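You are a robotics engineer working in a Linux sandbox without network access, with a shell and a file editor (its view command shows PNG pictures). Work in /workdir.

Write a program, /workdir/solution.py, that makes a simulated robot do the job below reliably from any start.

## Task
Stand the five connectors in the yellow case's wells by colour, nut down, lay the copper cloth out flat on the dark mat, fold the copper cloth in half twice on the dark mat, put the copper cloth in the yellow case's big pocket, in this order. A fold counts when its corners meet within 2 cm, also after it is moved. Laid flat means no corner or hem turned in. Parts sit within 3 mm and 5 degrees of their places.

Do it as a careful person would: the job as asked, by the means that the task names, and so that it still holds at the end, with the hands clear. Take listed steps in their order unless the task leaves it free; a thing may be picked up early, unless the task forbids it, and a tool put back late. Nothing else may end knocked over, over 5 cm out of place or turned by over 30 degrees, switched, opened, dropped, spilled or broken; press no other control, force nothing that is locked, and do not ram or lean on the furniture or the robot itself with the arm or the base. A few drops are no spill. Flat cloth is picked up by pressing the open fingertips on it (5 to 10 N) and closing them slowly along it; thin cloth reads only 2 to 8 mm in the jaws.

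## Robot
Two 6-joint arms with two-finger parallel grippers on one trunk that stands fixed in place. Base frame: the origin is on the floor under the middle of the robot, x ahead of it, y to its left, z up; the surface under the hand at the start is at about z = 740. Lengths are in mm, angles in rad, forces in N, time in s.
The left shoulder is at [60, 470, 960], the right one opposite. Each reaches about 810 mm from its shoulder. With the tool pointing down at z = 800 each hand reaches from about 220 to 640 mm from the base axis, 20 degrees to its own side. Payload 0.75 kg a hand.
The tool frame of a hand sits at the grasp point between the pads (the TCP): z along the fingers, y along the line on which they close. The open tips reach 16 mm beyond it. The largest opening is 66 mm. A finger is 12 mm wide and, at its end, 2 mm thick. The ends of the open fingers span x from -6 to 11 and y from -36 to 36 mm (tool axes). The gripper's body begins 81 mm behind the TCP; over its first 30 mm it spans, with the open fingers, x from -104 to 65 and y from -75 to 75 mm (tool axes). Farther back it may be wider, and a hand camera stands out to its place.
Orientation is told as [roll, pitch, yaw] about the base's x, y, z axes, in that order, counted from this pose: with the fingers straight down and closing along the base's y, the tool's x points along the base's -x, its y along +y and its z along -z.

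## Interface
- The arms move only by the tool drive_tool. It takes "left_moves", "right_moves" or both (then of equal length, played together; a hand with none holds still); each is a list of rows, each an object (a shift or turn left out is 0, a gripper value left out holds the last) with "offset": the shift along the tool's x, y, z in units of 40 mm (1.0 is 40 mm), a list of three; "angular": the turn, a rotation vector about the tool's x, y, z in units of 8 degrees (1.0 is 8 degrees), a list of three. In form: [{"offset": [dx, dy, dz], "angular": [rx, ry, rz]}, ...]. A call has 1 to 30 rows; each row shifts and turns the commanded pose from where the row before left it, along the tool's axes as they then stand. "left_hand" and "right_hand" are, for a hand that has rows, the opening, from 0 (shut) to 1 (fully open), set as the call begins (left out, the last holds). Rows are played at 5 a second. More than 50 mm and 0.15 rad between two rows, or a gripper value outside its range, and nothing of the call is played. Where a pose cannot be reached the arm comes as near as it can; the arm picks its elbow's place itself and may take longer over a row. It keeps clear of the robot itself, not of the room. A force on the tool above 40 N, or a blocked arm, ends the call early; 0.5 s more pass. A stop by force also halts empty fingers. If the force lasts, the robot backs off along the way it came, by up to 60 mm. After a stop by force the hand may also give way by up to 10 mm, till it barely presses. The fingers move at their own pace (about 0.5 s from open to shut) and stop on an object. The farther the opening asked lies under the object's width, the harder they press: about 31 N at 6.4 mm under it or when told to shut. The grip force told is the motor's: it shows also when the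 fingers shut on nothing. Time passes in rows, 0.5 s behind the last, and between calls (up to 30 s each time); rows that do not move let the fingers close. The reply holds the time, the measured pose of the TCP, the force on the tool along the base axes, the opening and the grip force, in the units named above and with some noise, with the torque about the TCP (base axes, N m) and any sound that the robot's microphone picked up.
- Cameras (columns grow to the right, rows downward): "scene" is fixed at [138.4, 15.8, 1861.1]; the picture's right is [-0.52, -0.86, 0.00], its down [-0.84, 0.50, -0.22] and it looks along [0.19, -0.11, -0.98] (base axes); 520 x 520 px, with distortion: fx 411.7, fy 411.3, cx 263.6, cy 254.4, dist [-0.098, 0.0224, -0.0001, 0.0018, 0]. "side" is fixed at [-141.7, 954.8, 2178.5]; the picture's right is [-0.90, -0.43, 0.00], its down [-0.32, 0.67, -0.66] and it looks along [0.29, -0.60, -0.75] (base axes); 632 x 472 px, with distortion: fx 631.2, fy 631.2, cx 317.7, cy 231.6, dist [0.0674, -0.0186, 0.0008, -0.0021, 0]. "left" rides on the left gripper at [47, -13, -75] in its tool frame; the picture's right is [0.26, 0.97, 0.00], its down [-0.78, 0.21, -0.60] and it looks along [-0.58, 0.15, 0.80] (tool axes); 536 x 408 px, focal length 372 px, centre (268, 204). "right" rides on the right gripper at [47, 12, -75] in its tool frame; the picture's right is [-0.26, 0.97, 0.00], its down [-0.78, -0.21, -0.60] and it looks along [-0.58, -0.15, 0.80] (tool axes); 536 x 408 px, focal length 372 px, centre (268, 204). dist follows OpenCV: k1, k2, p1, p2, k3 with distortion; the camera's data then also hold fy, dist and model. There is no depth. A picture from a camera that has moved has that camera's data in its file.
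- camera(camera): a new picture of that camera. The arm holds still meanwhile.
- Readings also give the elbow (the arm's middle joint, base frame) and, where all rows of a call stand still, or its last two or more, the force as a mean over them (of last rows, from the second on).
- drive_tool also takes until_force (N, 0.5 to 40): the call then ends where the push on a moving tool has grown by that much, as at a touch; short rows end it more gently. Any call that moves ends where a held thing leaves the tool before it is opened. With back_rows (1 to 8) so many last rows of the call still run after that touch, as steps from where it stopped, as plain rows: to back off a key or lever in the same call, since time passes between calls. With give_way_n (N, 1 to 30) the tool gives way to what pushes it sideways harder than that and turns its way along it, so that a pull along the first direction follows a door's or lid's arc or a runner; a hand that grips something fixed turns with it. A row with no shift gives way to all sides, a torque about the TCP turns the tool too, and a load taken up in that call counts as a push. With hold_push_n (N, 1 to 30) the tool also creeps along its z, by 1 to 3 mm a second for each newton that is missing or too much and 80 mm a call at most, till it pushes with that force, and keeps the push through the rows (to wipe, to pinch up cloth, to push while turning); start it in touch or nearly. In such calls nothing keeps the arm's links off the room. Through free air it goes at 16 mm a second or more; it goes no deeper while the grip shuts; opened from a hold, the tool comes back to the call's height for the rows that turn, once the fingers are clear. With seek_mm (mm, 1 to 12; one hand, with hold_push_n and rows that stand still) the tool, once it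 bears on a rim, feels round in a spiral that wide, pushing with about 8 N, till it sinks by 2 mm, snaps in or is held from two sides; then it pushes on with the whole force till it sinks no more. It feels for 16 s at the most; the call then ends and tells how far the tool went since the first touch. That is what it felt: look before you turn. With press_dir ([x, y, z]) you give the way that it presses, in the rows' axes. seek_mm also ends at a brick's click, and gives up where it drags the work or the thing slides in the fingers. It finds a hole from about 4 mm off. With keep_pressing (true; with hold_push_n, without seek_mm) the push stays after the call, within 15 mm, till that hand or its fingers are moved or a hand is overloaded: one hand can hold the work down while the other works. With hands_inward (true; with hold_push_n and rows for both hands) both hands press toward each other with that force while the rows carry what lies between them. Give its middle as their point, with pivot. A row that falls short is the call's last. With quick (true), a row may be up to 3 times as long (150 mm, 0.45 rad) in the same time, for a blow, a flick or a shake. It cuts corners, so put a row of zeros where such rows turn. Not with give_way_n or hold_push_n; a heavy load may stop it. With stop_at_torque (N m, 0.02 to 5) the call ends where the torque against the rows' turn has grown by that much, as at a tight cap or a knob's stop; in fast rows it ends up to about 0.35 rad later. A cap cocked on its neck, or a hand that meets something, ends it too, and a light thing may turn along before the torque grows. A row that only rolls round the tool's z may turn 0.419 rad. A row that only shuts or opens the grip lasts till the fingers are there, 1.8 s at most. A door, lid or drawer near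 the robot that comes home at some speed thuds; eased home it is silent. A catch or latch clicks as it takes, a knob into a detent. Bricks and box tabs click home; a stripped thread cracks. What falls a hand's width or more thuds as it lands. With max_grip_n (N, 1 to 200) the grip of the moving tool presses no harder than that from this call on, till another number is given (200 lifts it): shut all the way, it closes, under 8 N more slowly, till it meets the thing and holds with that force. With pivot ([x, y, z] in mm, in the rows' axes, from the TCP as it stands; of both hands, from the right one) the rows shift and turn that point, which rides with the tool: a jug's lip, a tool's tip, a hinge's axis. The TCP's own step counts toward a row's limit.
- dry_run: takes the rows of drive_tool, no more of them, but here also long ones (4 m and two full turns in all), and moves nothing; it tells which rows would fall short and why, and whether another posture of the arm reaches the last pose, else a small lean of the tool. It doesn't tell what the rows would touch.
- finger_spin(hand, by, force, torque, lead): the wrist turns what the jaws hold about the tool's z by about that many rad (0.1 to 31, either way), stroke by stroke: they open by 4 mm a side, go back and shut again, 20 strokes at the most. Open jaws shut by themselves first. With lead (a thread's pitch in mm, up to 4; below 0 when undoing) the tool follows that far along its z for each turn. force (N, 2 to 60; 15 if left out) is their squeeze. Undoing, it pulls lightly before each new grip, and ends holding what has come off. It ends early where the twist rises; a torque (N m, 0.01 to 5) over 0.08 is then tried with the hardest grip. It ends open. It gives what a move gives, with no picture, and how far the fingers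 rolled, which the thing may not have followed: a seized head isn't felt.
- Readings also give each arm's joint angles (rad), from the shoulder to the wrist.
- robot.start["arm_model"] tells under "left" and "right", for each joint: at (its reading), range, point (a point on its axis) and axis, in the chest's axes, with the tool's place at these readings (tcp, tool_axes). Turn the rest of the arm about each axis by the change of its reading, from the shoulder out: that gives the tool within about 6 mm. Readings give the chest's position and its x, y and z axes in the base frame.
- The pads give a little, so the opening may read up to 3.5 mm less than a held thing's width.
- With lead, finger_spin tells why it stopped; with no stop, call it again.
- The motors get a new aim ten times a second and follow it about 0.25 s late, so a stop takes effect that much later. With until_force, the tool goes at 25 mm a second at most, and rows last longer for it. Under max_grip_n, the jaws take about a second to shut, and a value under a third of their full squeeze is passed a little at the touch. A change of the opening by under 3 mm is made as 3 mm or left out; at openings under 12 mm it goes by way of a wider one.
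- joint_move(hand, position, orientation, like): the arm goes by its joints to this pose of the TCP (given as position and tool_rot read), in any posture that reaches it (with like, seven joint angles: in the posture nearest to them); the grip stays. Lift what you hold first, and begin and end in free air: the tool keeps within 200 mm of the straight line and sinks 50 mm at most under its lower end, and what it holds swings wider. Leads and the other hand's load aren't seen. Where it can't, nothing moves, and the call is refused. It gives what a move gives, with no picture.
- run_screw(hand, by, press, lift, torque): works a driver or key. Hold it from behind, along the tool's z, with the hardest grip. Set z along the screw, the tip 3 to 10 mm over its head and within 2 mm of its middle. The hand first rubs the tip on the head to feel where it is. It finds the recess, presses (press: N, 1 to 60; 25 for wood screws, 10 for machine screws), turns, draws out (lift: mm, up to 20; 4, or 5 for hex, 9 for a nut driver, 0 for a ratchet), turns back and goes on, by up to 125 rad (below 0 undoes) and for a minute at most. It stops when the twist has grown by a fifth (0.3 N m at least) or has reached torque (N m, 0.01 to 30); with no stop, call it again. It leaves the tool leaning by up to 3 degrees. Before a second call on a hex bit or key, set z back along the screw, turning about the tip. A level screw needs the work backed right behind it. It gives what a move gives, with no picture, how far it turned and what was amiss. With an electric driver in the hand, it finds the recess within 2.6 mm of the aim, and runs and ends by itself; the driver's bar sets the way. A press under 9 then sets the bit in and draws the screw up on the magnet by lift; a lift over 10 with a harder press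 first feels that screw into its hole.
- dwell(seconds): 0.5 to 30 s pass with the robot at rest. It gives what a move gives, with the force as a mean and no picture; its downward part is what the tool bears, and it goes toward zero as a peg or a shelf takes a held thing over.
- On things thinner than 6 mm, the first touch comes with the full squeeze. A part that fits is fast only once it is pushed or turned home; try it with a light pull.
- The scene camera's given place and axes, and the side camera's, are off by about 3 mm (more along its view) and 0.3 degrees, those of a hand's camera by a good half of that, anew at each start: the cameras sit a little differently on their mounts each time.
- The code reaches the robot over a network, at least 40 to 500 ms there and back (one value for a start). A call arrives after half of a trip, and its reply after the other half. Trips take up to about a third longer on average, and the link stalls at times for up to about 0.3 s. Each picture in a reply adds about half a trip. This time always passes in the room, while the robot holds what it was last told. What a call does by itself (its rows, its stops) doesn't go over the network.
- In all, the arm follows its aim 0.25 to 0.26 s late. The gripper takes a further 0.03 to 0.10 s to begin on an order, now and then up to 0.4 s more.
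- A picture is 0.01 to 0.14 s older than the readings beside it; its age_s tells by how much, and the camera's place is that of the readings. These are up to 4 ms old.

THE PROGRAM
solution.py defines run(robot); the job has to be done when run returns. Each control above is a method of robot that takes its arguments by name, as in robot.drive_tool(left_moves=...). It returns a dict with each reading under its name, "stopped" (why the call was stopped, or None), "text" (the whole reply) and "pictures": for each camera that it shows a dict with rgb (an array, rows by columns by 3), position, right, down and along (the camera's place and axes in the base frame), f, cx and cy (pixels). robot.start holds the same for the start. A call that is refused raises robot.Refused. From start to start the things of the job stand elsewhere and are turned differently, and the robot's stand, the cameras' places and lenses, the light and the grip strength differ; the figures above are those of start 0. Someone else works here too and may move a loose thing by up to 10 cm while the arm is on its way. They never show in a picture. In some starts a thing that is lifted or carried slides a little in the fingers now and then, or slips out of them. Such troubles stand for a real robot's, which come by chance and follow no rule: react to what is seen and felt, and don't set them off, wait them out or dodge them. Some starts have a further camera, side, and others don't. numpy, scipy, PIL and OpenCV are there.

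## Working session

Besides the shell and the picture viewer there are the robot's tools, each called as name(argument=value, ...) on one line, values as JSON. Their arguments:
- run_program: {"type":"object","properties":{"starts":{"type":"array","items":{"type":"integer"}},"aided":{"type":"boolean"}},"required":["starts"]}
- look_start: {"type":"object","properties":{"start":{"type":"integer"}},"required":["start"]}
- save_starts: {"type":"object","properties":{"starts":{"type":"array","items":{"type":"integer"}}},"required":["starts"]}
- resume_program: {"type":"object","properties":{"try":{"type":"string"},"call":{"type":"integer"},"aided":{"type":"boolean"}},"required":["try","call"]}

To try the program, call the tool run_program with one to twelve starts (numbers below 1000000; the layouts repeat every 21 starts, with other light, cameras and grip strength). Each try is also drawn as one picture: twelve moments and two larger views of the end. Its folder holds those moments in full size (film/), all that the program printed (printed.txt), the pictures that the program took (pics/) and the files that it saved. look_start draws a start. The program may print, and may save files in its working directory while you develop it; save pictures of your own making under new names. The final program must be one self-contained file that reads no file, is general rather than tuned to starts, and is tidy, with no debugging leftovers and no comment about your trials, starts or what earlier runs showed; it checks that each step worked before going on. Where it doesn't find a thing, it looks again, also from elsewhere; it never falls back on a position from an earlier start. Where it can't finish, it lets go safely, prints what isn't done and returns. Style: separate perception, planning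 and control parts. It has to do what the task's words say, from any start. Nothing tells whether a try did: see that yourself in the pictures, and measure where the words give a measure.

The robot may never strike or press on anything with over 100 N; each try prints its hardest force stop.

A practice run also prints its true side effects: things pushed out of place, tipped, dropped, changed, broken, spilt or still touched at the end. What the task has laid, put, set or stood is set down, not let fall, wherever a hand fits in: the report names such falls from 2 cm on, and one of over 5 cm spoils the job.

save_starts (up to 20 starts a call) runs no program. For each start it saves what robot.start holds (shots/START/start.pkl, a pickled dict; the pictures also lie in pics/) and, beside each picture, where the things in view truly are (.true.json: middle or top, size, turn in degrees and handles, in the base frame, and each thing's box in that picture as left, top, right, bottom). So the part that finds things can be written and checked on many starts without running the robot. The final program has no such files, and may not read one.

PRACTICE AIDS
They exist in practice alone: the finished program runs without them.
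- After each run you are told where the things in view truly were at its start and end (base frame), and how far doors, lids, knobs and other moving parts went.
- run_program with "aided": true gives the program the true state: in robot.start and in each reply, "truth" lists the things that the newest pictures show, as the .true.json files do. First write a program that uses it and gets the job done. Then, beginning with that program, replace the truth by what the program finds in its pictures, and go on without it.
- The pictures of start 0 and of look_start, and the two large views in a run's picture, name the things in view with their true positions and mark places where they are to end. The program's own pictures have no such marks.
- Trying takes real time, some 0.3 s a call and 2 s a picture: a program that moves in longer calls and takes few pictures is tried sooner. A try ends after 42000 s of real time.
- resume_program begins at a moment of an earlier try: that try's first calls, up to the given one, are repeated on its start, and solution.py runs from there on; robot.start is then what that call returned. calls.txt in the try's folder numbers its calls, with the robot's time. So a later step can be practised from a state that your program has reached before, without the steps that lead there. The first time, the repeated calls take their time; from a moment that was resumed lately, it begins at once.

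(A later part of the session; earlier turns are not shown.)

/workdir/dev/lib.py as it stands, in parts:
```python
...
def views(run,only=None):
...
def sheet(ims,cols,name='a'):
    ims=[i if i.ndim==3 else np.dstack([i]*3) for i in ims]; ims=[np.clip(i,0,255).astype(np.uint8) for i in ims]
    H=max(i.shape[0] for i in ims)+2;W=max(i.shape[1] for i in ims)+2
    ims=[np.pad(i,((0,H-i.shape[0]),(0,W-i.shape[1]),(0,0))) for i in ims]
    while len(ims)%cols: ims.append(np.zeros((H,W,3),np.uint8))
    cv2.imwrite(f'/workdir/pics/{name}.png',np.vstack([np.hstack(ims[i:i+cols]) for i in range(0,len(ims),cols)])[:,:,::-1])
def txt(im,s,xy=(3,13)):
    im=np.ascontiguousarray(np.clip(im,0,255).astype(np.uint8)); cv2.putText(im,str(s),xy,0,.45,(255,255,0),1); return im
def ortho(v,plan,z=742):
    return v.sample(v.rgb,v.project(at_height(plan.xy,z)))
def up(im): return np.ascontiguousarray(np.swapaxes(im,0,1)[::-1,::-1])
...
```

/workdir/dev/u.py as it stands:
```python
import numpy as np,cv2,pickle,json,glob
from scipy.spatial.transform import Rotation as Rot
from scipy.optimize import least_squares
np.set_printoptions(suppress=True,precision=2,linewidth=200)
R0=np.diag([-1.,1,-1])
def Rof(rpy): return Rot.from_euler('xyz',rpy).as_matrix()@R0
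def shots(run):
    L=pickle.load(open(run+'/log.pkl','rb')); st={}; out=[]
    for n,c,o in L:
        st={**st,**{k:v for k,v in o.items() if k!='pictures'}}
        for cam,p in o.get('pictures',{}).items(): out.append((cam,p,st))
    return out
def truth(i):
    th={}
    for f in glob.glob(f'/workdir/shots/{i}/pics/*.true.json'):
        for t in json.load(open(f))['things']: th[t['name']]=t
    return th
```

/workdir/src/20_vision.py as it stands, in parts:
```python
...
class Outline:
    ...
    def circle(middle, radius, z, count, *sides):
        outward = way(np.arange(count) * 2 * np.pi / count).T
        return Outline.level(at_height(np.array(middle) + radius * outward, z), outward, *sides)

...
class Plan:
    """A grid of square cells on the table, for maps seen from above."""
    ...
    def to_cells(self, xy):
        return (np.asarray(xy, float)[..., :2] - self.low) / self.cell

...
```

```bash
cd /workdir/runs; for s in 29 30 31 32 33 35; do echo "=== $s"; awk '/HALVE/{p=1} /OPEN_OUT/{p=0} p{print}' 055_start$s/log.txt | cut -c1-190 | grep -v "^      frame" ; done
```

```text
=== 29
[459] HALVE t=821 
   [462] hems l[0,-2] r[0,1] [[597,-173,743],[597,147,754],[278,152,744],[276,-165,752]]
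   [470] touch 42 l miss[0,0,0] at[445,142] yaw -91 lean 0 r miss[-1,1,0] at[439,-163] yaw 89 lean 0
   [474] gaps [2.2, 1.9] at ['[445,140]', '[440,-162]'] [[583,-175,744],[585,147,752],[296,154,745],[295,-165,752]]
   [477] low ['[341,133,22]', '[342,-174,23]'] [[480,-181,752],[477,139,755],[480,141,743],[479,-180,743]]
[484] SHAPE 0.530/0.49 true [[465,-181,752],[462,139,755],[466,141,743],[464,-180,743]]
      MEET 13 
[484] QUARTER t=865 
   [486] hems r[2,0] [[465,-181,752],[462,139,755],[466,141,743],[464,-180,743]]
   [492] touch 42 r miss[1,1,1] at[464,-19] yaw -0 lean 7
   slid [-13,-1,0] in 4
   [499] hems r[-2,0] [[465,-176,754],[463,136,755],[466,141,743],[463,-180,743]]
   [502] hems l[-2,0] r[0,0] [[465,-176,754],[463,136,755],[466,141,743],[463,-180,743]]
   [508] touch 42 l miss[1,-3,0] at[321,-23] yaw -0 lean 40 r miss[2,1,0] at[475,-19] yaw -0 lean 9
   [512] gaps [0.0, 1.9] at ['[325,-23]', '[478,-21]'] [[474,-164,753],[470,121,755],[476,124,743],[473,-166,743]]
   [522] touch 52 l miss[2,-3,0] at[322,-24] yaw -0 lean 40
   [525] gaps [1.9] at ['[332,-21]'] [[470,-165,750],[458,121,754],[472,124,744],[471,-166,743]]
   [528] low ['[350,-98,28]', '[490,-101,14]'] [[467,37,743],[470,43,767],[484,41,762],[473,31,755]]
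[535] SHAPE 0.253/0.24 true [[469,24,743],[469,30,766],[483,29,761],[473,18,754]]
      MEET 24 
[535] STOW t=952 
   [543] touch 48 r miss[-1,0,1] at[412,-119] yaw 1 lean 6
   [546] gaps [11.5] at ['[420,-97]'] [[469,24,743],[469,35,766],[483,33,760],[472,22,754]]
   took {r:Tip([413,-131],-89,f0)}
   [549] low ['[469,-424,24]'] [[529,-300,745],[522,-299,766],[533,-300,760],[528,-306,755]]
[556] SHAPE 0.235/0.25 true [[527,-314,745],[520,-313,766],[531,-313,760],[526,-320,755]]
      MEET 22 beyond -8
=== 30
[300] HALVE t=502 
   [303] hems l[0,-1] r[0,0] [[287,-160,744],[610,-157,758],[607,164,748],[286,154,743]]
   [309] touch 42 l miss[0,-2,1] at[442,154] yaw -88 lean 0 r miss[2,2,0] at[455,-148] yaw 92 lean 0
   [313] gaps [2.2, 0.0] at ['[445,151]', '[451,-147]'] [[291,-161,743],[609,-153,758],[592,168,748],[303,159,743]]
   [323] touch 52 r miss[2,0,-1] at[454,-150] yaw 92 lean 0
   [326] gaps [1.9] at ['[452,-148]'] [[306,-164,744],[592,-156,758],[593,167,746],[303,158,743]]
   [329] low ['[345,132,21]', '[344,-173,22]'] [[489,-182,743],[487,-181,760],[488,139,758],[485,135,754]]
[336] SHAPE 0.529/0.5 true [[473,-183,743],[470,-181,761],[471,139,758],[469,135,753]]
      MEET 18 
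[336] QUARTER t=563 
   [338] hems r[2,0] [[473,-183,743],[470,-181,761],[471,139,758],[469,135,753]]
   [345] touch 42 r miss[2,1,2] at[468,-19] yaw -0 lean 9
   slid [-13,-2,0] in 4
   [352] hems r[-3,0] [[473,-183,743],[469,-179,761],[474,134,754],[470,137,752]]
  [353] text: ["left hand out of reach, approached as far as the arm can: row 18 (row 18: the arm would meet the robot's body; short by 17.0 mm and 0.0 rad)"]
   [355] hems l[-2,0] r[0,0] [[473,-183,743],[469,-179,761],[474,134,754],[470,137,752]]
  [356] text: ["left hand out of reach, approached as far as the arm can: row 1 (row 1: the arm would meet the robot's body; short by 4.0 mm and 0.0 rad)"]
   [356] SETBACK the way is blocked
[359] SHAPE 0.528/0.5 true [[473,-183,743],[469,-179,761],[474,134,754],[470,137,752]]
      MEET 19 
[359] QUARTER t=598 
   [361] hems r[1,0] [[473,-183,743],[469,-179,761],[474,134,754],[470,137,752]]
   [367] touch 42 r miss[2,2,1] at[465,-18] yaw -0 lean 7
   slid [-12,-1,0] in 4
   [374] hems r[0,0] [[473,-183,743],[469,-178,761],[475,131,752],[470,137,752]]
  [375] text: ["left hand out of reach, approached as far as the arm can: row 18 (row 18: the arm would meet the robot's body; short by 16.0 mm and 0.0 rad)"]
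   [377] hems l[0,0] r[0,0] [[473,-183,743],[469,-178,761],[475,131,752],[470,137,752]]
  [378] text: ["left hand out of reach, approached as far as the arm can: row 1 (row 1: the arm would meet the robot's body; short by 5.0 mm and 0.0 rad)"]
   [378] SETBACK the way is blocked
[381] SHAPE 0.529/0.5 true [[473,-183,743],[469,-178,761],[475,131,752],[470,137,752]]
      MEET 19 
[381] QUARTER t=631 
   [383] hems r[0,0] [[473,-183,743],[469,-178,761],[475,131,752],[470,137,752]]
   [389] touch 42 r miss[2,1,1] at[465,-19] yaw -0 lean 7
   slid [-16,1,0] in 4
   [396] hems r[0,0] [[473,-183,743],[468,-172,762],[474,129,751],[469,136,753]]
  [397] text: ["left hand out of reach, approached as far as the arm can: row 18 (row 18: the arm would meet the robot's body; short by 15.0 mm and 0.0 rad)"]
   [399] hems l[0,0] r[0,0] [[473,-183,743],[468,-172,762],[474,129,751],[469,136,753]]
  [400] text: ["left hand out of reach, approached as far as the arm can: row 1 (row 1: the arm would meet the robot's body; short by 6.0 mm and 0.0 rad)"]
   [400] SETBACK the way is blocked
[403] SHAPE 0.529/0.5 true [[473,-183,743],[468,-172,762],[474,129,751],[469,136,753]]
      MEET 23 
[403] QUARTER t=664 
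   [405] hems r[0,0] [[473,-183,743],[468,-172,762],[474,129,751],[469,136,753]]
   [411] touch 42 r miss[2,0,0] at[465,-19] yaw -0 lean 7
   slid [-11,-3,0] in 5
   [419] hems r[-5,0] [[473,-182,743],[468,-169,761],[475,129,750],[469,136,753]]
  [420] text: ["left hand out of reach, approached as far as the arm can: row 18 (row 18: the arm would meet the robot's body; short by 25.0 mm and 0.0 rad)"]
   [422] hems l[0,0] r[0,0] [[473,-182,743],[468,-169,761],[475,129,750],[469,136,753]]
  [423] text: ["left hand out of reach, approached as far as the arm can: row 2 (row 2: the arm would meet the robot's body; short by 4.0 mm and 0.0 rad)"]
   [423] SETBACK the way is blocked
[426] SHAPE 0.518/0.5 true [[473,-182,743],[468,-169,761],[475,129,750],[469,136,753]]
      MEET 23 
[426] QUARTER t=700 
   [428] hems r[-2,0] [[473,-182,743],[468,-169,761],[475,129,750],[469,136,753]]
   [434] touch 42 r miss[0,0,0] at[458,-19] yaw -0 lean 7
   slid [-13,-1,1] in 5
   [442] hems r[-6,0] [[473,-178,743],[468,-167,759],[475,126,749],[468,134,754]]
   [448] touch 42 r miss[2,2,0] at[454,-18] yaw -0 lean 7
   slid [-15,0,1] in 5
   [456] hems r[-14,0] [[473,-175,743],[468,-165,758],[474,122,749],[470,131,753]]
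   [464] touch 42 r miss[2,0,0] at[439,-19] yaw -0 lean 7
   slid [-11,-2,1] in 5
   [472] hems r[-10,0] [[472,-170,743],[469,-160,753],[473,118,749],[470,127,753]]
  [473] text: ["left hand out of reach, approached as far as the arm can: row 18 (row 18: the arm would meet the robot's body; short by 17.0 mm and 0.0 rad)"]
   [475] hems l[0,0] r[0,0] [[472,-170,743],[469,-160,753],[473,118,749],[470,127,753]]
  [476] text: ["left hand out of reach, approached as far as the arm can: row 2 (row 2: the arm would meet the robot's body; short by 5.0 mm and 0.0 rad)"]
   [476] SETBACK the way is blocked
[479] SHAPE 0.463/0.45 true [[472,-170,743],[469,-160,753],[473,118,749],[470,127,753]]
      MEET 14 
[590] HALVE t=980 
   [593] hems l[0,-1] r[0,0] [[283,161,743],[275,-156,757],[595,-172,744],[601,149,743]]
   [600] touch 42 l miss[2,-2,0] at[446,147] yaw -92 lean 0 r miss[0,0,-2] at[432,-156] yaw 88 lean 0
   [604] gaps [8.1, 1.9] at ['[444,145]', '[432,-153]'] [[307,169,743],[291,-153,758],[579,-175,744],[591,150,743]]
   [607] low ['[341,131,25]', '[344,-173,24]'] [[487,141,743],[486,-183,743],[486,-182,745],[489,138,744]]
[614] SHAPE 0.532/0.5 true [[475,141,743],[470,-183,743],[470,-182,745],[470,139,745]]
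      MEET 6 
=== 31
[302] HALVE t=561 
   [305] hems l[0,0] r[0,0] [[603,-169,743],[280,-155,743],[286,158,746],[603,151,743]]
   [311] touch 42 l miss[1,-1,0] at[449,144] yaw -91 lean 0 r miss[1,2,-1] at[442,-155] yaw 89 lean 0
   [315] gaps [0.0, 1.8] at ['[450,143]', '[442,-154]'] [[591,-174,743],[303,-164,743],[286,158,743],[602,149,743]]
   [324] touch 52 l miss[0,-1,0] at[448,144] yaw -91 lean 0
   [327] gaps [2.2] at ['[447,143]'] [[591,-171,743],[303,-164,743],[304,161,744],[588,153,743]]
   [330] low ['[342,134,21]', '[341,-171,21]'] [[486,-183,754],[481,-178,751],[487,144,743],[485,138,745]]
[337] SHAPE 0.515/0.49 true [[472,-183,755],[467,-178,751],[472,144,743],[469,138,745]]
      MEET 8 
[337] QUARTER t=632 
   [339] hems r[1,0] [[472,-183,755],[467,-178,751],[472,144,743],[469,138,745]]
   [345] touch 42 r miss[1,1,1] at[466,-18] yaw 1 lean 7
   slid [-17,0,0] in 4
   [352] hems r[-3,0] [[471,-179,752],[468,-179,750],[472,144,743],[468,133,745]]
   [355] hems l[-6,0] r[0,0] [[471,-179,752],[468,-179,750],[472,144,743],[468,133,745]]
   [361] touch 42 l miss[1,-2,1] at[323,-24] yaw 1 lean 40 r miss[1,1,0] at[476,-18] yaw 1 lean 9
   [365] gaps [1.9, 1.9] at ['[331,-24]', '[478,-17]'] [[475,-168,752],[475,-162,750],[474,130,743],[464,121,745]]
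   [368] low ['[343,-99,30]', '[486,-101,12]'] [[477,38,743],[475,41,743],[491,42,755],[468,45,754]]
[375] SHAPE 0.258/0.25 true [[478,27,743],[480,28,744],[492,29,749],[467,28,748]]
      MEET 25 
[375] STOW t=704 
   [383] touch 48 r miss[0,1,0] at[411,-118] yaw 4 lean 6
   [386] gaps [11.6] at ['[416,-95]'] [[478,27,743],[480,28,744],[491,31,749],[467,30,748]]
   took {r:Tip([412,-130],-86,f0)}
   [389] low ['[466,-423,25]'] [[533,-290,745],[535,-292,745],[545,-288,753],[508,-311,749]]
[396] SHAPE 0.227/0.26 true [[533,-308,745],[535,-310,745],[545,-307,754],[508,-328,749]]
      MEET 43 beyond -15
=== 32
[341] HALVE t=658 
   [344] hems l[0,-1] r[0,1] [[287,-148,765],[595,-172,743],[598,148,753],[290,148,753]]
   [352] touch 42 l miss[0,0,1] at[440,145] yaw -90 lean 0 r miss[0,1,0] at[438,-159] yaw 90 lean 0
   [356] gaps [2.2, 2.2] at ['[441,145]', '[437,-160]'] [[293,-163,750],[581,-170,743],[585,153,751],[307,151,753]]
   [359] low ['[341,136,22]', '[343,-174,22]'] [[478,-180,743],[482,-180,743],[482,139,756],[483,144,743]]
[366] SHAPE 0.522/0.52 true [[464,-181,743],[467,-181,743],[468,138,755],[469,143,743]]
      MEET 13 
[366] QUARTER t=708 
   [368] hems r[1,0] [[464,-181,743],[467,-181,743],[468,138,755],[469,143,743]]
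   [374] touch 42 r miss[1,2,2] at[463,-19] yaw -0 lean 7
   slid [-11,-3,0] in 3
   [380] hems r[-5,0] [[464,-181,743],[464,-181,745],[470,132,755],[469,143,743]]
  [381] text: ["left hand out of reach, approached as far as the arm can: row 18 (row 18: the arm would meet the robot's body; short by 17.0 mm and 0.0 rad)"]
   [383] hems l[0,0] r[0,0] [[464,-181,743],[464,-181,745],[470,132,755],[469,143,743]]
   [389] touch 42 l miss[3,-1,2] at[328,-23] yaw -0 lean 40 r miss[1,1,1] at[471,-20] yaw -0 lean 9
   [393] gaps [3.1, 1.8] at ['[331,-29]', '[475,-23]'] [[463,-181,743],[470,-158,743],[466,119,752],[457,143,743]]
   [396] low ['[343,-98,28]', '[483,-101,16]'] [[394,0,743],[457,45,743],[481,45,745],[411,47,746]]
[403] SHAPE 0.305/0.3 true [[394,0,743],[463,31,748],[484,29,750],[404,49,743]]
      MEET 95 
=== 33
[403] HALVE t=800 
   [406] hems l[0,0] r[0,5] [[605,-153,743],[287,-158,745],[276,147,752],[592,167,743]]
   [414] touch 42 l miss[0,-1,0] at[441,151] yaw -88 lean 0 r miss[0,1,0] at[449,-142] yaw 92 lean 0
   [418] gaps [0.0, 2.7] at ['[441,151]', '[450,-142]'] [[593,-158,743],[304,-162,745],[277,152,743],[587,164,743]]
   [428] touch 52 l miss[-1,2,0] at[440,154] yaw -88 lean 0
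   [431] gaps [2.5] at ['[444,152]'] [[593,-155,743],[304,-162,745],[286,156,744],[572,165,743]]
   [434] low ['[343,131,19]', '[342,-170,21]'] [[485,-167,744],[482,-180,747],[501,131,744],[469,147,743]]
[441] SHAPE 0.521/0.51 true [[471,-165,745],[466,-179,747],[485,133,744],[452,148,743]]
      MEET 36 
[441] QUARTER t=873 
   [443] hems r[-1,0] [[471,-165,745],[466,-179,747],[485,133,744],[452,148,743]]
   [449] touch 42 r miss[2,1,1] at[474,-15] yaw 1 lean 12
   slid [-11,-3,0] in 4
   [456] hems r[0,0] [[474,-161,746],[467,-179,748],[485,133,744],[456,144,743]]
   [459] hems l[8,0] r[0,0] [[474,-161,746],[467,-179,748],[485,133,744],[456,144,743]]
   [466] touch 42 l miss[1,-2,2] at[341,-20] yaw 1 lean 40 r miss[2,1,0] at[486,-15] yaw 1 lean 15
   [470] gaps [3.4, 2.1] at ['[347,-20]', '[488,-14]'] [[483,-141,758],[479,-148,749],[499,105,743],[467,123,743]]
   [473] low ['[399,-95,27]', '[533,-101,12]'] [[509,11,756],[505,41,746],[553,22,743],[508,49,743]]
[480] SHAPE 0.261/0.26 true [[509,-3,757],[509,27,747],[553,6,744],[506,32,744]]
      MEET 54 
=== 35
[294] HALVE t=533 
   [297] hems l[0,3] r[0,0] [[286,-203,750],[589,-205,743],[602,116,747],[278,106,747]]
   [303] touch 42 l miss[1,-2,0] at[446,105] yaw -91 lean 0 r miss[0,2,0] at[439,-193] yaw 89 lean 0
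   [307] gaps [2.3, 0.0] at ['[443,103]', '[438,-192]'] [[282,-203,743],[585,-205,743],[586,119,748],[294,112,747]]
   [316] touch 52 r miss[-1,0,0] at[437,-195] yaw 89 lean 0
   [319] gaps [2.0] at ['[441,-196]'] [[283,-205,743],[567,-208,743],[586,114,747],[294,112,747]]
   [322] low ['[342,104,22]', '[342,-204,22]'] [[497,-204,743],[466,-211,749],[481,109,751],[483,118,743]]
[329] SHAPE 0.533/0.53 true [[485,-203,743],[452,-211,747],[467,111,750],[468,120,743]]
      MEET 34 
[329] QUARTER t=596 
   [331] hems r[0,0] [[485,-203,743],[452,-211,747],[467,111,750],[468,120,743]]
   [337] touch 42 r miss[0,1,1] at[471,-47] yaw 1 lean 7
   slid [-10,-2,0] in 3
   [343] hems r[0,0] [[485,-203,743],[452,-209,747],[468,107,750],[468,120,743]]
  [344] text: ["left hand out of reach, approached as far as the arm can: row 19 (row 19: the arm would meet the robot's body; short by 14.0 mm and 0.0 rad)"]
   [346] hems l[5,0] r[0,0] [[485,-203,743],[452,-209,747],[468,107,750],[468,120,743]]
  [347] text: ["left hand out of reach, approached as far as the arm can: row 1 (row 1: the arm would meet the robot's body; short by 4.0 mm and 0.0 rad)"]
   [347] SETBACK the way is blocked
[350] SHAPE 0.537/0.53 true [[485,-203,743],[452,-209,747],[468,107,750],[468,120,743]]
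      MEET 34 
[350] QUARTER t=627 
   [352] hems r[0,0] [[485,-203,743],[452,-209,747],[468,107,750],[468,120,743]]
   [358] touch 42 r miss[1,3,1] at[472,-44] yaw 1 lean 7
   slid [-10,-3,0] in 4
   [365] hems r[0,0] [[485,-203,743],[451,-208,747],[468,105,750],[468,120,743]]
  [366] text: ["left hand out of reach, approached as far as the arm can: row 19 (row 19: the arm would meet the robot's body; short by 15.0 mm and 0.0 rad)"]
   [368] hems l[7,0] r[0,0] [[485,-203,743],[451,-208,747],[468,105,750],[468,120,743]]
   [374] touch 42 l miss[2,-3,4] at[339,-53] yaw 1 lean 40 r miss[0,1,0] at[484,-45] yaw 1 lean 7
   [378] gaps [2.0, 1.7] at ['[344,-57]', '[486,-47]'] [[492,-188,743],[455,-200,746],[472,92,749],[474,101,743]]
   [381] low ['[335,-98,26]', '[472,-101,16]'] [[476,45,743],[429,50,744],[474,33,751],[475,45,745]]
[388] SHAPE 0.265/0.27 true [[472,32,743],[428,38,744],[472,18,752],[471,32,745]]
      MEET 49 
[388] STOW t=691 
   [396] touch 48 r miss[1,1,1] at[397,-120] yaw 2 lean 6
   [399] gaps [3.0] at ['[402,-97]'] [[472,34,743],[428,38,743],[473,24,751],[471,35,744]]
   took {r:Tip([396,-132],-87,f0)}
   [402] low ['[471,-480,25]'] [[546,-344,745],[507,-339,745],[552,-369,753],[546,-345,747]]
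[409] SHAPE 0.248/0.28 true [[542,-357,745],[504,-354,745],[549,-382,753],[543,-358,747]]
      MEET 54 beyond -13
```

```bash
cd /workdir/runs; ls | sed 's/_start.*//' | uniq -c | awk '{printf "%s:%s ",$2,$1}'; echo; for r in 046 047 048 049 050 051 052 053 054; do for d in ${r}_*; do echo "$d: $(tail -c 200 $d/printed.txt | tail -1 | cut -c1-150)"; done; done; sed -n '/^class Folding/,$p' ../old/src_051/80_cloth.py
```

```text
003:1 004:2 005:2 006:1 007:6 008:6 009:6 010:2 011:6 012:1 013:1 014:1 015:1 016:1 017:1 018:1 019:1 020:1 021:1 022:1 023:1 024:12 025:1 026:1 027:1 028:1 029:1 030:1 031:1 032:1 033:1 034:1 035:1 036:12 037:12 038:1 039:1 040:1 041:1 042:1 043:1 044:1 045:1 046:12 047:1 048:1 049:1 050:12 051:12 052:1 053:1 054:1 055:12 
046_start0: EXCEPTION
046_start1: EXCEPTION
046_start10: 21 D 39 S 51 L 96 B 98 p0h5 F1 49 (19/23) F2 26 (27/28) W 23 (32/32)
046_start11: EXCEPTION
046_start2: 23 D 47 S 56 L 96 p0h5 F1 48 (23/26) F2 23 (28/36) W 24 (150/150)
046_start3: EXCEPTION
046_start4: EXCEPTION
046_start5: 19 D 38 S 54 L 95 L 96 B 100 p0h11 F1 50 (11/13) F2 24 (40/47) W 20 (120/120)
046_start6: 21 D 36 S 56 L 92 L 92 L 97 p0h11 F1 50 (22/22) F2 25 (23/39) W 21 (111/113)
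046_start7: EXCEPTION
046_start8: EXCEPTION
046_start9: 23 D 41 S 56 L 96 p1h5 F1 44 (22/42) F2 22 (120/120) W 20 (147/147)
047_start11: EXCEPTION
048_start11: 
049_start5: 
050_start12: EXCEPTION
050_start13: EXCEPTION
050_start14: EXCEPTION
050_start15: EXCEPTION
050_start16: EXCEPTION
050_start17: EXCEPTION
050_start18: EXCEPTION
050_start19: EXCEPTION
050_start20: EXCEPTION
050_start21: EXCEPTION
050_start22: EXCEPTION
050_start23: EXCEPTION
051_start12: EXCEPTION
051_start13: EXCEPTION
051_start14: EXCEPTION
051_start15: EXCEPTION
051_start16: EXCEPTION
051_start17: g10w1 19 D 37 S 45 L 96 L 98 L 98 B 99 F1 42 (54/55) T 42 (53/54) F2 24 (53/55) W 25 (64/64)
051_start18: EXCEPTION
051_start19: EXCEPTION
051_start20: EXCEPTION
051_start21: EXCEPTION
051_start22: EXCEPTION
051_start23: g25w1 23 D 46 S 47 L 96 B 98 F1 48 (26/33) F2 27 (37/46) W 26 (39/42)
052_start22: 98 (316/316) F1 51 (12/12) F2 32 (120/120) W 32 (199/199)
053_start12: 98 (316/316) F1 50 (6/8) F2 31 (129/129) W 31 (184/184)
054_start12: 98 (316/316) F1 50 (6/6) F2 25 (13/13)
class Folding(Handling):
    """Folds the flat cloth twice and puts it into the pocket."""

    # The way of a fold is a low roof, so that the half that lies still stays: share of the way, and of it as height.
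    ROOF = [(0.03, 0.05), (0.25, 0.27), (0.5, 0.42), (0.72, 0.30), (0.88, 0.18)]
    SIGHT = 40.0

    def sight(self, hand, tip, slack):
        """The target as the hand over it sees it; None if it doesn't."""
        return tip_near(self.rig.look(hand), Tip(tip.xy, tip.outward, rise=3), self.floor(hand), slack)

    def fold_once(self, shape):
        """Lays the far half on the near half."""
        near_right, far_right, far_left, near_left = (Tip(shape.farthest(tip.outward).xy, tip.outward)
                                                      for tip in corner_tips(shape.frame()))
        targets = {"left": near_left, "right": near_right}
        self.take({"left": far_left, "right": far_right})
        starts = {hand: self.tips(hand)[:2] for hand in HANDS}
        ends = {hand: self.held[hand].place(tip, OTHER_FACE) for hand, tip in targets.items()}
        span = norm(sum(ends[hand] - starts[hand] for hand in HANDS)) / 2

        def station(share, rise):
            turns = {hand: min(1.0, 1.3 * share) * self.held[hand].turn(targets[hand].outward, OTHER_FACE) for hand in HANDS}
            leans = {hand: (1 - share) * turned(self.held[hand].lean, turns[hand])
                     - max(0.0, 2 * share - 1) * self.LAY_TILT * targets[hand].outward for hand in HANDS}
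            return self.station({hand: starts[hand] + share * (ends[hand] - starts[hand]) for hand in HANDS},
                                rise * span + 4, turns, leans)

        self.carry([station(*step) for step in self.ROOF]
                   + [self.over(targets, OTHER_FACE, self.SIGHT, self.LAY_TILT, (8, 0))], pace=16, rest=1)
        self.targets = targets = {hand: self.sight(hand, tip, 20) or tip for hand, tip in targets.items()}
        self.lay_down(targets, OTHER_FACE)

    def tow(self, shape, way_to_go):
        """Draws the strip to the left by the middle of its left end."""
        far_left, near_left = shape.frame()[2:]
        end = Tip((far_left + near_left) / 2, left_of(far_left - near_left))
        self.take({"left": end}, TWO_LAYERS, blind=["left"])
        target = {"left": end.shifted(way_to_go * end.outward)}
        self.carry([self.lift_off(["left"], 12), self.over(target, SAME_FACE, 25, self.LAY_TILT)], pace=10)
        self.lay_down(target, SAME_FACE)

    def fold_again(self, shape):
        """Lays the right half on the left half, after drawing the strip to where both hands reach its left end.

        The left hand has the loose corners, the right hand the end of the crease. They lean apart to make room.
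        """
        near_right, far_right, far_left, near_left = corner_tips(shape.frame())
        along = unit(far_left.xy - far_right.xy)
        far_left.outward, far_right.outward = (unit(side * along - 0.42 * left_of(along)) for side in (1, -1))
        near_right, near_left = (Tip(shape.farthest(tip.outward).xy, tip.outward) for tip in (near_right, near_left))
        self.take({"left": near_right, "right": far_right}, TWO_LAYERS, blind=["right"], leans={"left": 0.3, "right": -0.24})
        draw = max(0.0, near_left.xy[1] - max(35, self.job.mat[1] + 40))
        targets = {"left": near_left.shifted(-draw * along), "right": far_left.shifted(-draw * along)}
        starts = {hand: self.tips(hand)[:2] for hand in HANDS}

        def station(short, height, share):
            """The hands that far short of their landing."""
            turns = {hand: share * self.held[hand].turn(targets[hand].outward, OTHER_FACE) for hand in HANDS}
            leans = {"left": (1 - share) * self.held["left"].lean - share * self.LAY_TILT * targets["left"].outward,
                     "right": (1 - share) * self.held["right"].lean + share * np.array([0.0, 0.3])}
            return self.station({hand: self.held[hand].place(targets[hand], OTHER_FACE) - short * along for hand in HANDS},
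                                height, turns, leans)

        span = (self.held["left"].place(targets["left"], OTHER_FACE) - starts["left"]) @ along + draw
        self.carry([self.lift_off(HANDS, 20), station(0.88 * span - 0.85 * draw, 70, 0.1), station(0.75 * span, 140, 0.2),
                    station(0.5 * span, 0.44 * span, 0.6), station(0.3 * span, 0.31 * span, 0.9),
                    station(30, self.SIGHT + 8, 1.0)], pace=16, rest=1)
        for slack, short in ((45, 8), (14, None)):
            seen = self.sight("left", targets["left"], slack)
            if seen is None:
                raise Setback("the corner to fold onto does not show")
            targets = {hand: tip.shifted(seen.xy - targets["left"].xy) for hand, tip in targets.items()}
            if short:
                self.rig.settle(station(short, self.SIGHT - 5, 1.0))
        self.targets = targets
        self.rig.settle(station(0, self.LAY_HEIGHT + 16, 1.0))
        self.release({"left": station(0, self.LAY_HEIGHT + 4, 1.0)["left"]})
        self.job.park("left")
        self.smooth_down("right", targets["right"])

    def smooth_down(self, hand, tip):
        """Lays a tip that the hand can't tilt for: it lets go upright and strokes the tip outward."""
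        self.rig.descend(self.over({hand: tip}, OTHER_FACE, 22), [10, 0])
        self.rig.still([hand], 1, gaps={hand: 26})
        away = self.over({hand: tip}, OTHER_FACE, 28, shift=40 * tip.outward)
        self.move([away, {hand: raised(away[hand], 50)}], pace=12)
        del self.held[hand]

    def stow(self, shape):
        """Takes the packet by the middle of its last fold, where no layer can be missed, and tows it into the pocket."""
        near_right, far_right = shape.frame()[:2]
        spine = Tip((near_right + far_right) / 2, left_of(near_right - far_right))
        spine = self.take({"right": spine}, FOUR_LAYERS, blind=["right"])["right"]
        start = self.tips("right")[:2]
        middle, inward = placed(self.job.case, POCKET_MIDDLE), way(self.job.case[2] - np.pi / 2)
        wall = middle - CASE_HALF[1] * inward + 18 * left_of(inward)
        slant = wrap(heading(wall - start) - heading(inward))

        def station(xy, height, swing, tilt=0.0):
            return self.station({"right": xy}, height, {"right": self.held["right"].turn(turned(inward, swing), SAME_FACE)},
                                {"right": -tilt * inward})

        bend = wall - 25 * inward
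        self.carry([self.lift_off(["right"], 15), station(start + 0.4 * (bend - start), 30, 0.45 * slant),
                    station(bend, 65, 0.7 * slant), station(wall + 40 * inward, 65, 0.4 * slant),
                    station(wall + 90 * inward - 6 * left_of(inward), 50, 0.25 * slant),
                    station(wall + 165 * inward - 14 * left_of(inward), 28, 0.1 * slant)], pace=12)
        self.release(station(wall + 172 * inward - 14 * left_of(inward), 16, 0.1 * slant, 0.3), 30)
```

```bash
cd /workdir/dev; cat > t41.py <<'E'
from lib import *
# t41.py run:call,call ... picture sheet over runs
ims=[]
for a in sys.argv[2:]:
    r,cs=a.split(':'); cs=[int(c) for c in cs.split(',')]
    r=r if '_' in r else sorted(glob.glob('/workdir/runs/*_start'+r))[-1].split('/')[-1]
    for v in views(r,lambda d:d['call'] in cs):
        ims.append(txt(cv2.resize(np.clip(v.rgb*1.4,0,255).astype(np.uint8),None,fx=.8,fy=.8,interpolation=cv2.INTER_AREA)[:330],'%s %s%d'%(r.split('start')[1],v.camera[0],v.call)))
sheet(ims,int(sys.argv[1]))
E
python3 t41.py 4 28:344,357,359,360,369,370,373 32:368,380,393,396 26:279
```

```text
(no output)
```

View /workdir/pics/a.png

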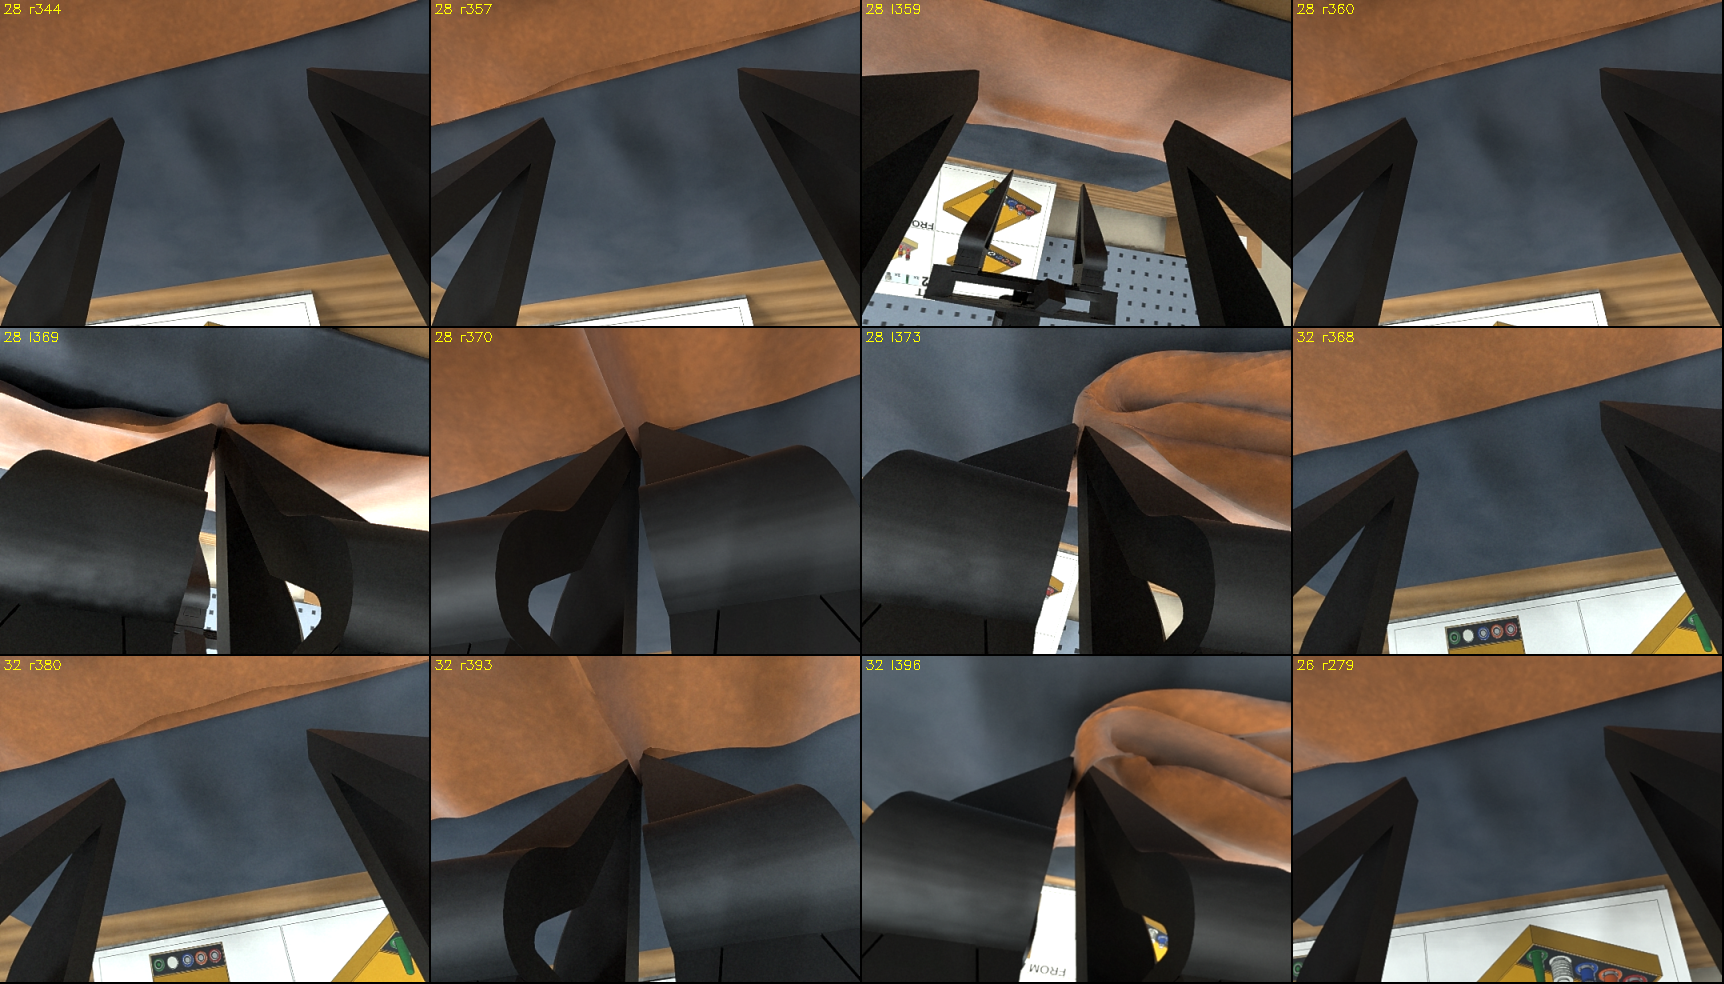

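```bash
cd /workdir/dev; cat > t42.py <<'E'
from lib import *
# t42.py prefix cols start[:from-to] ... scene pictures at SHAPE moments
import re
ims=[]
for a in sys.argv[3:]:
    s,_,rg=a.partition(':'); lo,hi=map(int,(rg or '0-9999').split('-'))
    run='%s_start%s'%(sys.argv[1],s); log=open('/workdir/runs/'+run+'/log.txt').read()
    steps=[(int(a),b) for a,b in re.findall(r'\[(\d+)\] ([A-Z_]{4,}) ',log) if b not in('SHAPE','SETBACK')]
    calls=[int(a) for a in re.findall(r'\[(\d+)\] SHAPE',log)]
    for v in views(run,lambda d:d['camera']=='scene' and d['call'] in calls and lo<=d['call']<=hi):
        pl=Plan((230,-300),(690,420),2.4) if os.environ.get('W') else Plan((240,-250),(660,230),1.7)
        im=np.clip(ortho(v,pl)*1.5,0,255).astype(np.uint8)
        t=[t for t in v.info['truth'] if 'cloth' in t['name']]
        for j,k in enumerate(t[0]['own_corners'] if t else []):
            cv2.circle(im,tuple(np.rint(pl.to_cells(k)).astype(int)),2,[(0,255,0),(0,255,255),(255,0,255),(255,255,255)][j],1)
        ims.append(txt(up(im),'%s %d %s'%(s,v.call,([b for a,b in steps if a<v.call]or[''])[-1][:8])))
sheet(ims,int(sys.argv[2]))
E
python3 t42.py 055 6 27:250-999 34:330-999 24:370-460; cd ../runs; grep -h "SETBACK" 055*/log.txt | sed 's/.*SETBACK//' | sort | uniq -c; awk '/LAY_BY/{p=1} p' 055_start27/log.txt | grep -E "SHAPE|frame|BRUSH|LAY_AG" | cut -c1-200
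```

```text
      1  a corner is not where it was
      5  no second corner shows
      1  the blue connector is not to be seen in its well
      1  the cloth has left the fingers
      4  the cloth is out of reach
      1  the fingers get no hold on the cloth
      2  the green connector is not to be seen in its well
      2  the hand was stopped on its way
      6  the orange connector is not where it was
     11  the way is blocked
      1  the white connector is not to be seen in its well
      4  the white connector is not where it was
[250] SHAPE 0.876/0.85 true [[288,-82,743],[254,156,743],[477,179,744],[565,-67,743]]
      frame [[285,-123],[588,-83],[539,240],[239,176]] [305,326,306,302] ['Tip([504,208],42,f48)', 'Tip([301,-101],-124,f28)', 'Tip([284,42],-160,f24)', 'Tip([572,-73],-34,f18)', 'Tip([279,172],102,f1
[250] LAY_AGAIN t=487 
[278] SHAPE 0.889/0.85 true [[539,-140,743],[525,163,754],[280,134,778],[297,-131,760]]
      frame [[271,-159],[547,-149],[541,178],[244,167]] [276,328,298,327] ['Tip([273,150],150,f34)', 'Tip([285,-141],-127,f22)', 'Tip([532,170],41,f12)', 'Tip([539,-141],-44,f12)']
[278] LAY_AGAIN t=547 
[308] SHAPE 0.991/0.95 true [[284,-156,754],[279,160,755],[542,178,741],[596,-111,743]]
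      frame [[273,-162],[610,-128],[570,193],[281,169]] [339,324,290,331] ['Tip([598,-114],-48,f19)', 'Tip([556,181],40,f19)', 'Tip([284,-153],-140,f15)']
[308] LAY_AGAIN t=608 
[338] SHAPE 1.020/0.98 true [[286,-155,758],[292,151,743],[587,169,743],[592,-137,743]]
      frame [[283,-161],[613,-154],[604,174],[287,165]] [330,328,318,327] ['Tip([586,167],20,f19)', 'Tip([599,-142],-41,f19)', 'Tip([295,155],128,f13)', 'Tip([290,-153],-131,f11)']
[338] BRUSH t=671 
[351] SHAPE 1.021/0.98 true [[285,-155,758],[295,157,743],[586,165,743],[592,-137,743]]
      frame [[282,-162],[611,-154],[608,169],[290,168]] [329,323,318,330] ['Tip([599,-142],-44,f17)', 'Tip([290,-153],-134,f12)', 'Tip([298,160],135,f12)', 'Tip([600,166],17,f9)']
[351] BRUSH t=698 
[364] SHAPE 1.039/1.0 true [[288,-158,756],[295,157,743],[588,164,743],[591,-138,743]]
      frame [[283,-161],[618,-161],[608,169],[289,169]] [335,330,318,329] ['Tip([601,-145],-42,f23)', 'Tip([299,161],139,f12)', 'Tip([290,-155],-142,f9)']
[364] LAY_AGAIN t=726 
[392] SHAPE 1.045/1.0 true [[285,-159,753],[288,155,743],[609,167,743],[592,-139,743]]
      frame [[284,-162],[613,-157],[611,171],[281,165]] [329,328,330,326] ['Tip([599,-146],-40,f18)', 'Tip([288,157],132,f10)']
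[392] BRUSH t=787 
[405] SHAPE 1.045/1.0 true [[285,-159,753],[288,155,743],[608,167,743],[592,-139,743]]
      frame [[283,-161],[613,-158],[610,171],[281,165]] [330,329,329,327] ['Tip([599,-146],-40,f18)', 'Tip([290,158],141,f11)']
[405] BRUSH t=814 
[418] SHAPE 1.044/1.0 true [[285,-159,753],[288,155,743],[608,167,743],[592,-139,743]]
      frame [[284,-161],[613,-158],[610,170],[282,166]] [329,328,329,327] ['Tip([599,-147],-38,f18)', 'Tip([290,157],133,f11)']
[418] LAY_AGAIN t=842 
[446] SHAPE 0.978/0.94 true [[546,-184,743],[609,119,754],[293,158,750],[304,-132,759]]
      frame [[272,-153],[569,-193],[621,132],[296,166]] [300,330,327,319] ['Tip([289,-137],-138,f23)', 'Tip([558,-181],-47,f16)', 'Tip([611,124],37,f13)']
[446] LAY_AGAIN t=902 
[474] SHAPE 1.012/0.98 true [[281,-141,761],[290,152,755],[603,157,743],[586,-159,743]]
      frame [[275,-148],[589,-165],[611,163],[276,169]] [314,329,335,317] ['Tip([292,154],136,f22)', 'Tip([602,158],28,f10)', 'Tip([583,-158],-48,f9)']
[474] BRUSH t=961 
[487] SHAPE 1.019/0.98 true [[281,-140,759],[282,158,747],[602,157,743],[586,-159,743]]
      frame [[275,-148],[589,-165],[610,162],[274,171]] [315,328,336,319] ['Tip([284,161],137,f13)', 'Tip([601,157],30,f10)', 'Tip([584,-158],-55,f9)', 'Tip([282,-143],-139,f8)']
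[487] BRUSH t=987 
[500] SHAPE 1.037/0.98 true [[273,-140,758],[276,163,744],[595,161,743],[586,-159,743]]
      frame [[269,-149],[590,-164],[602,165],[267,174]] [321,330,334,323] ['Tip([277,166],141,f12)', 'Tip([595,160],34,f8)', 'Tip([276,-144],-144,f8)']
```

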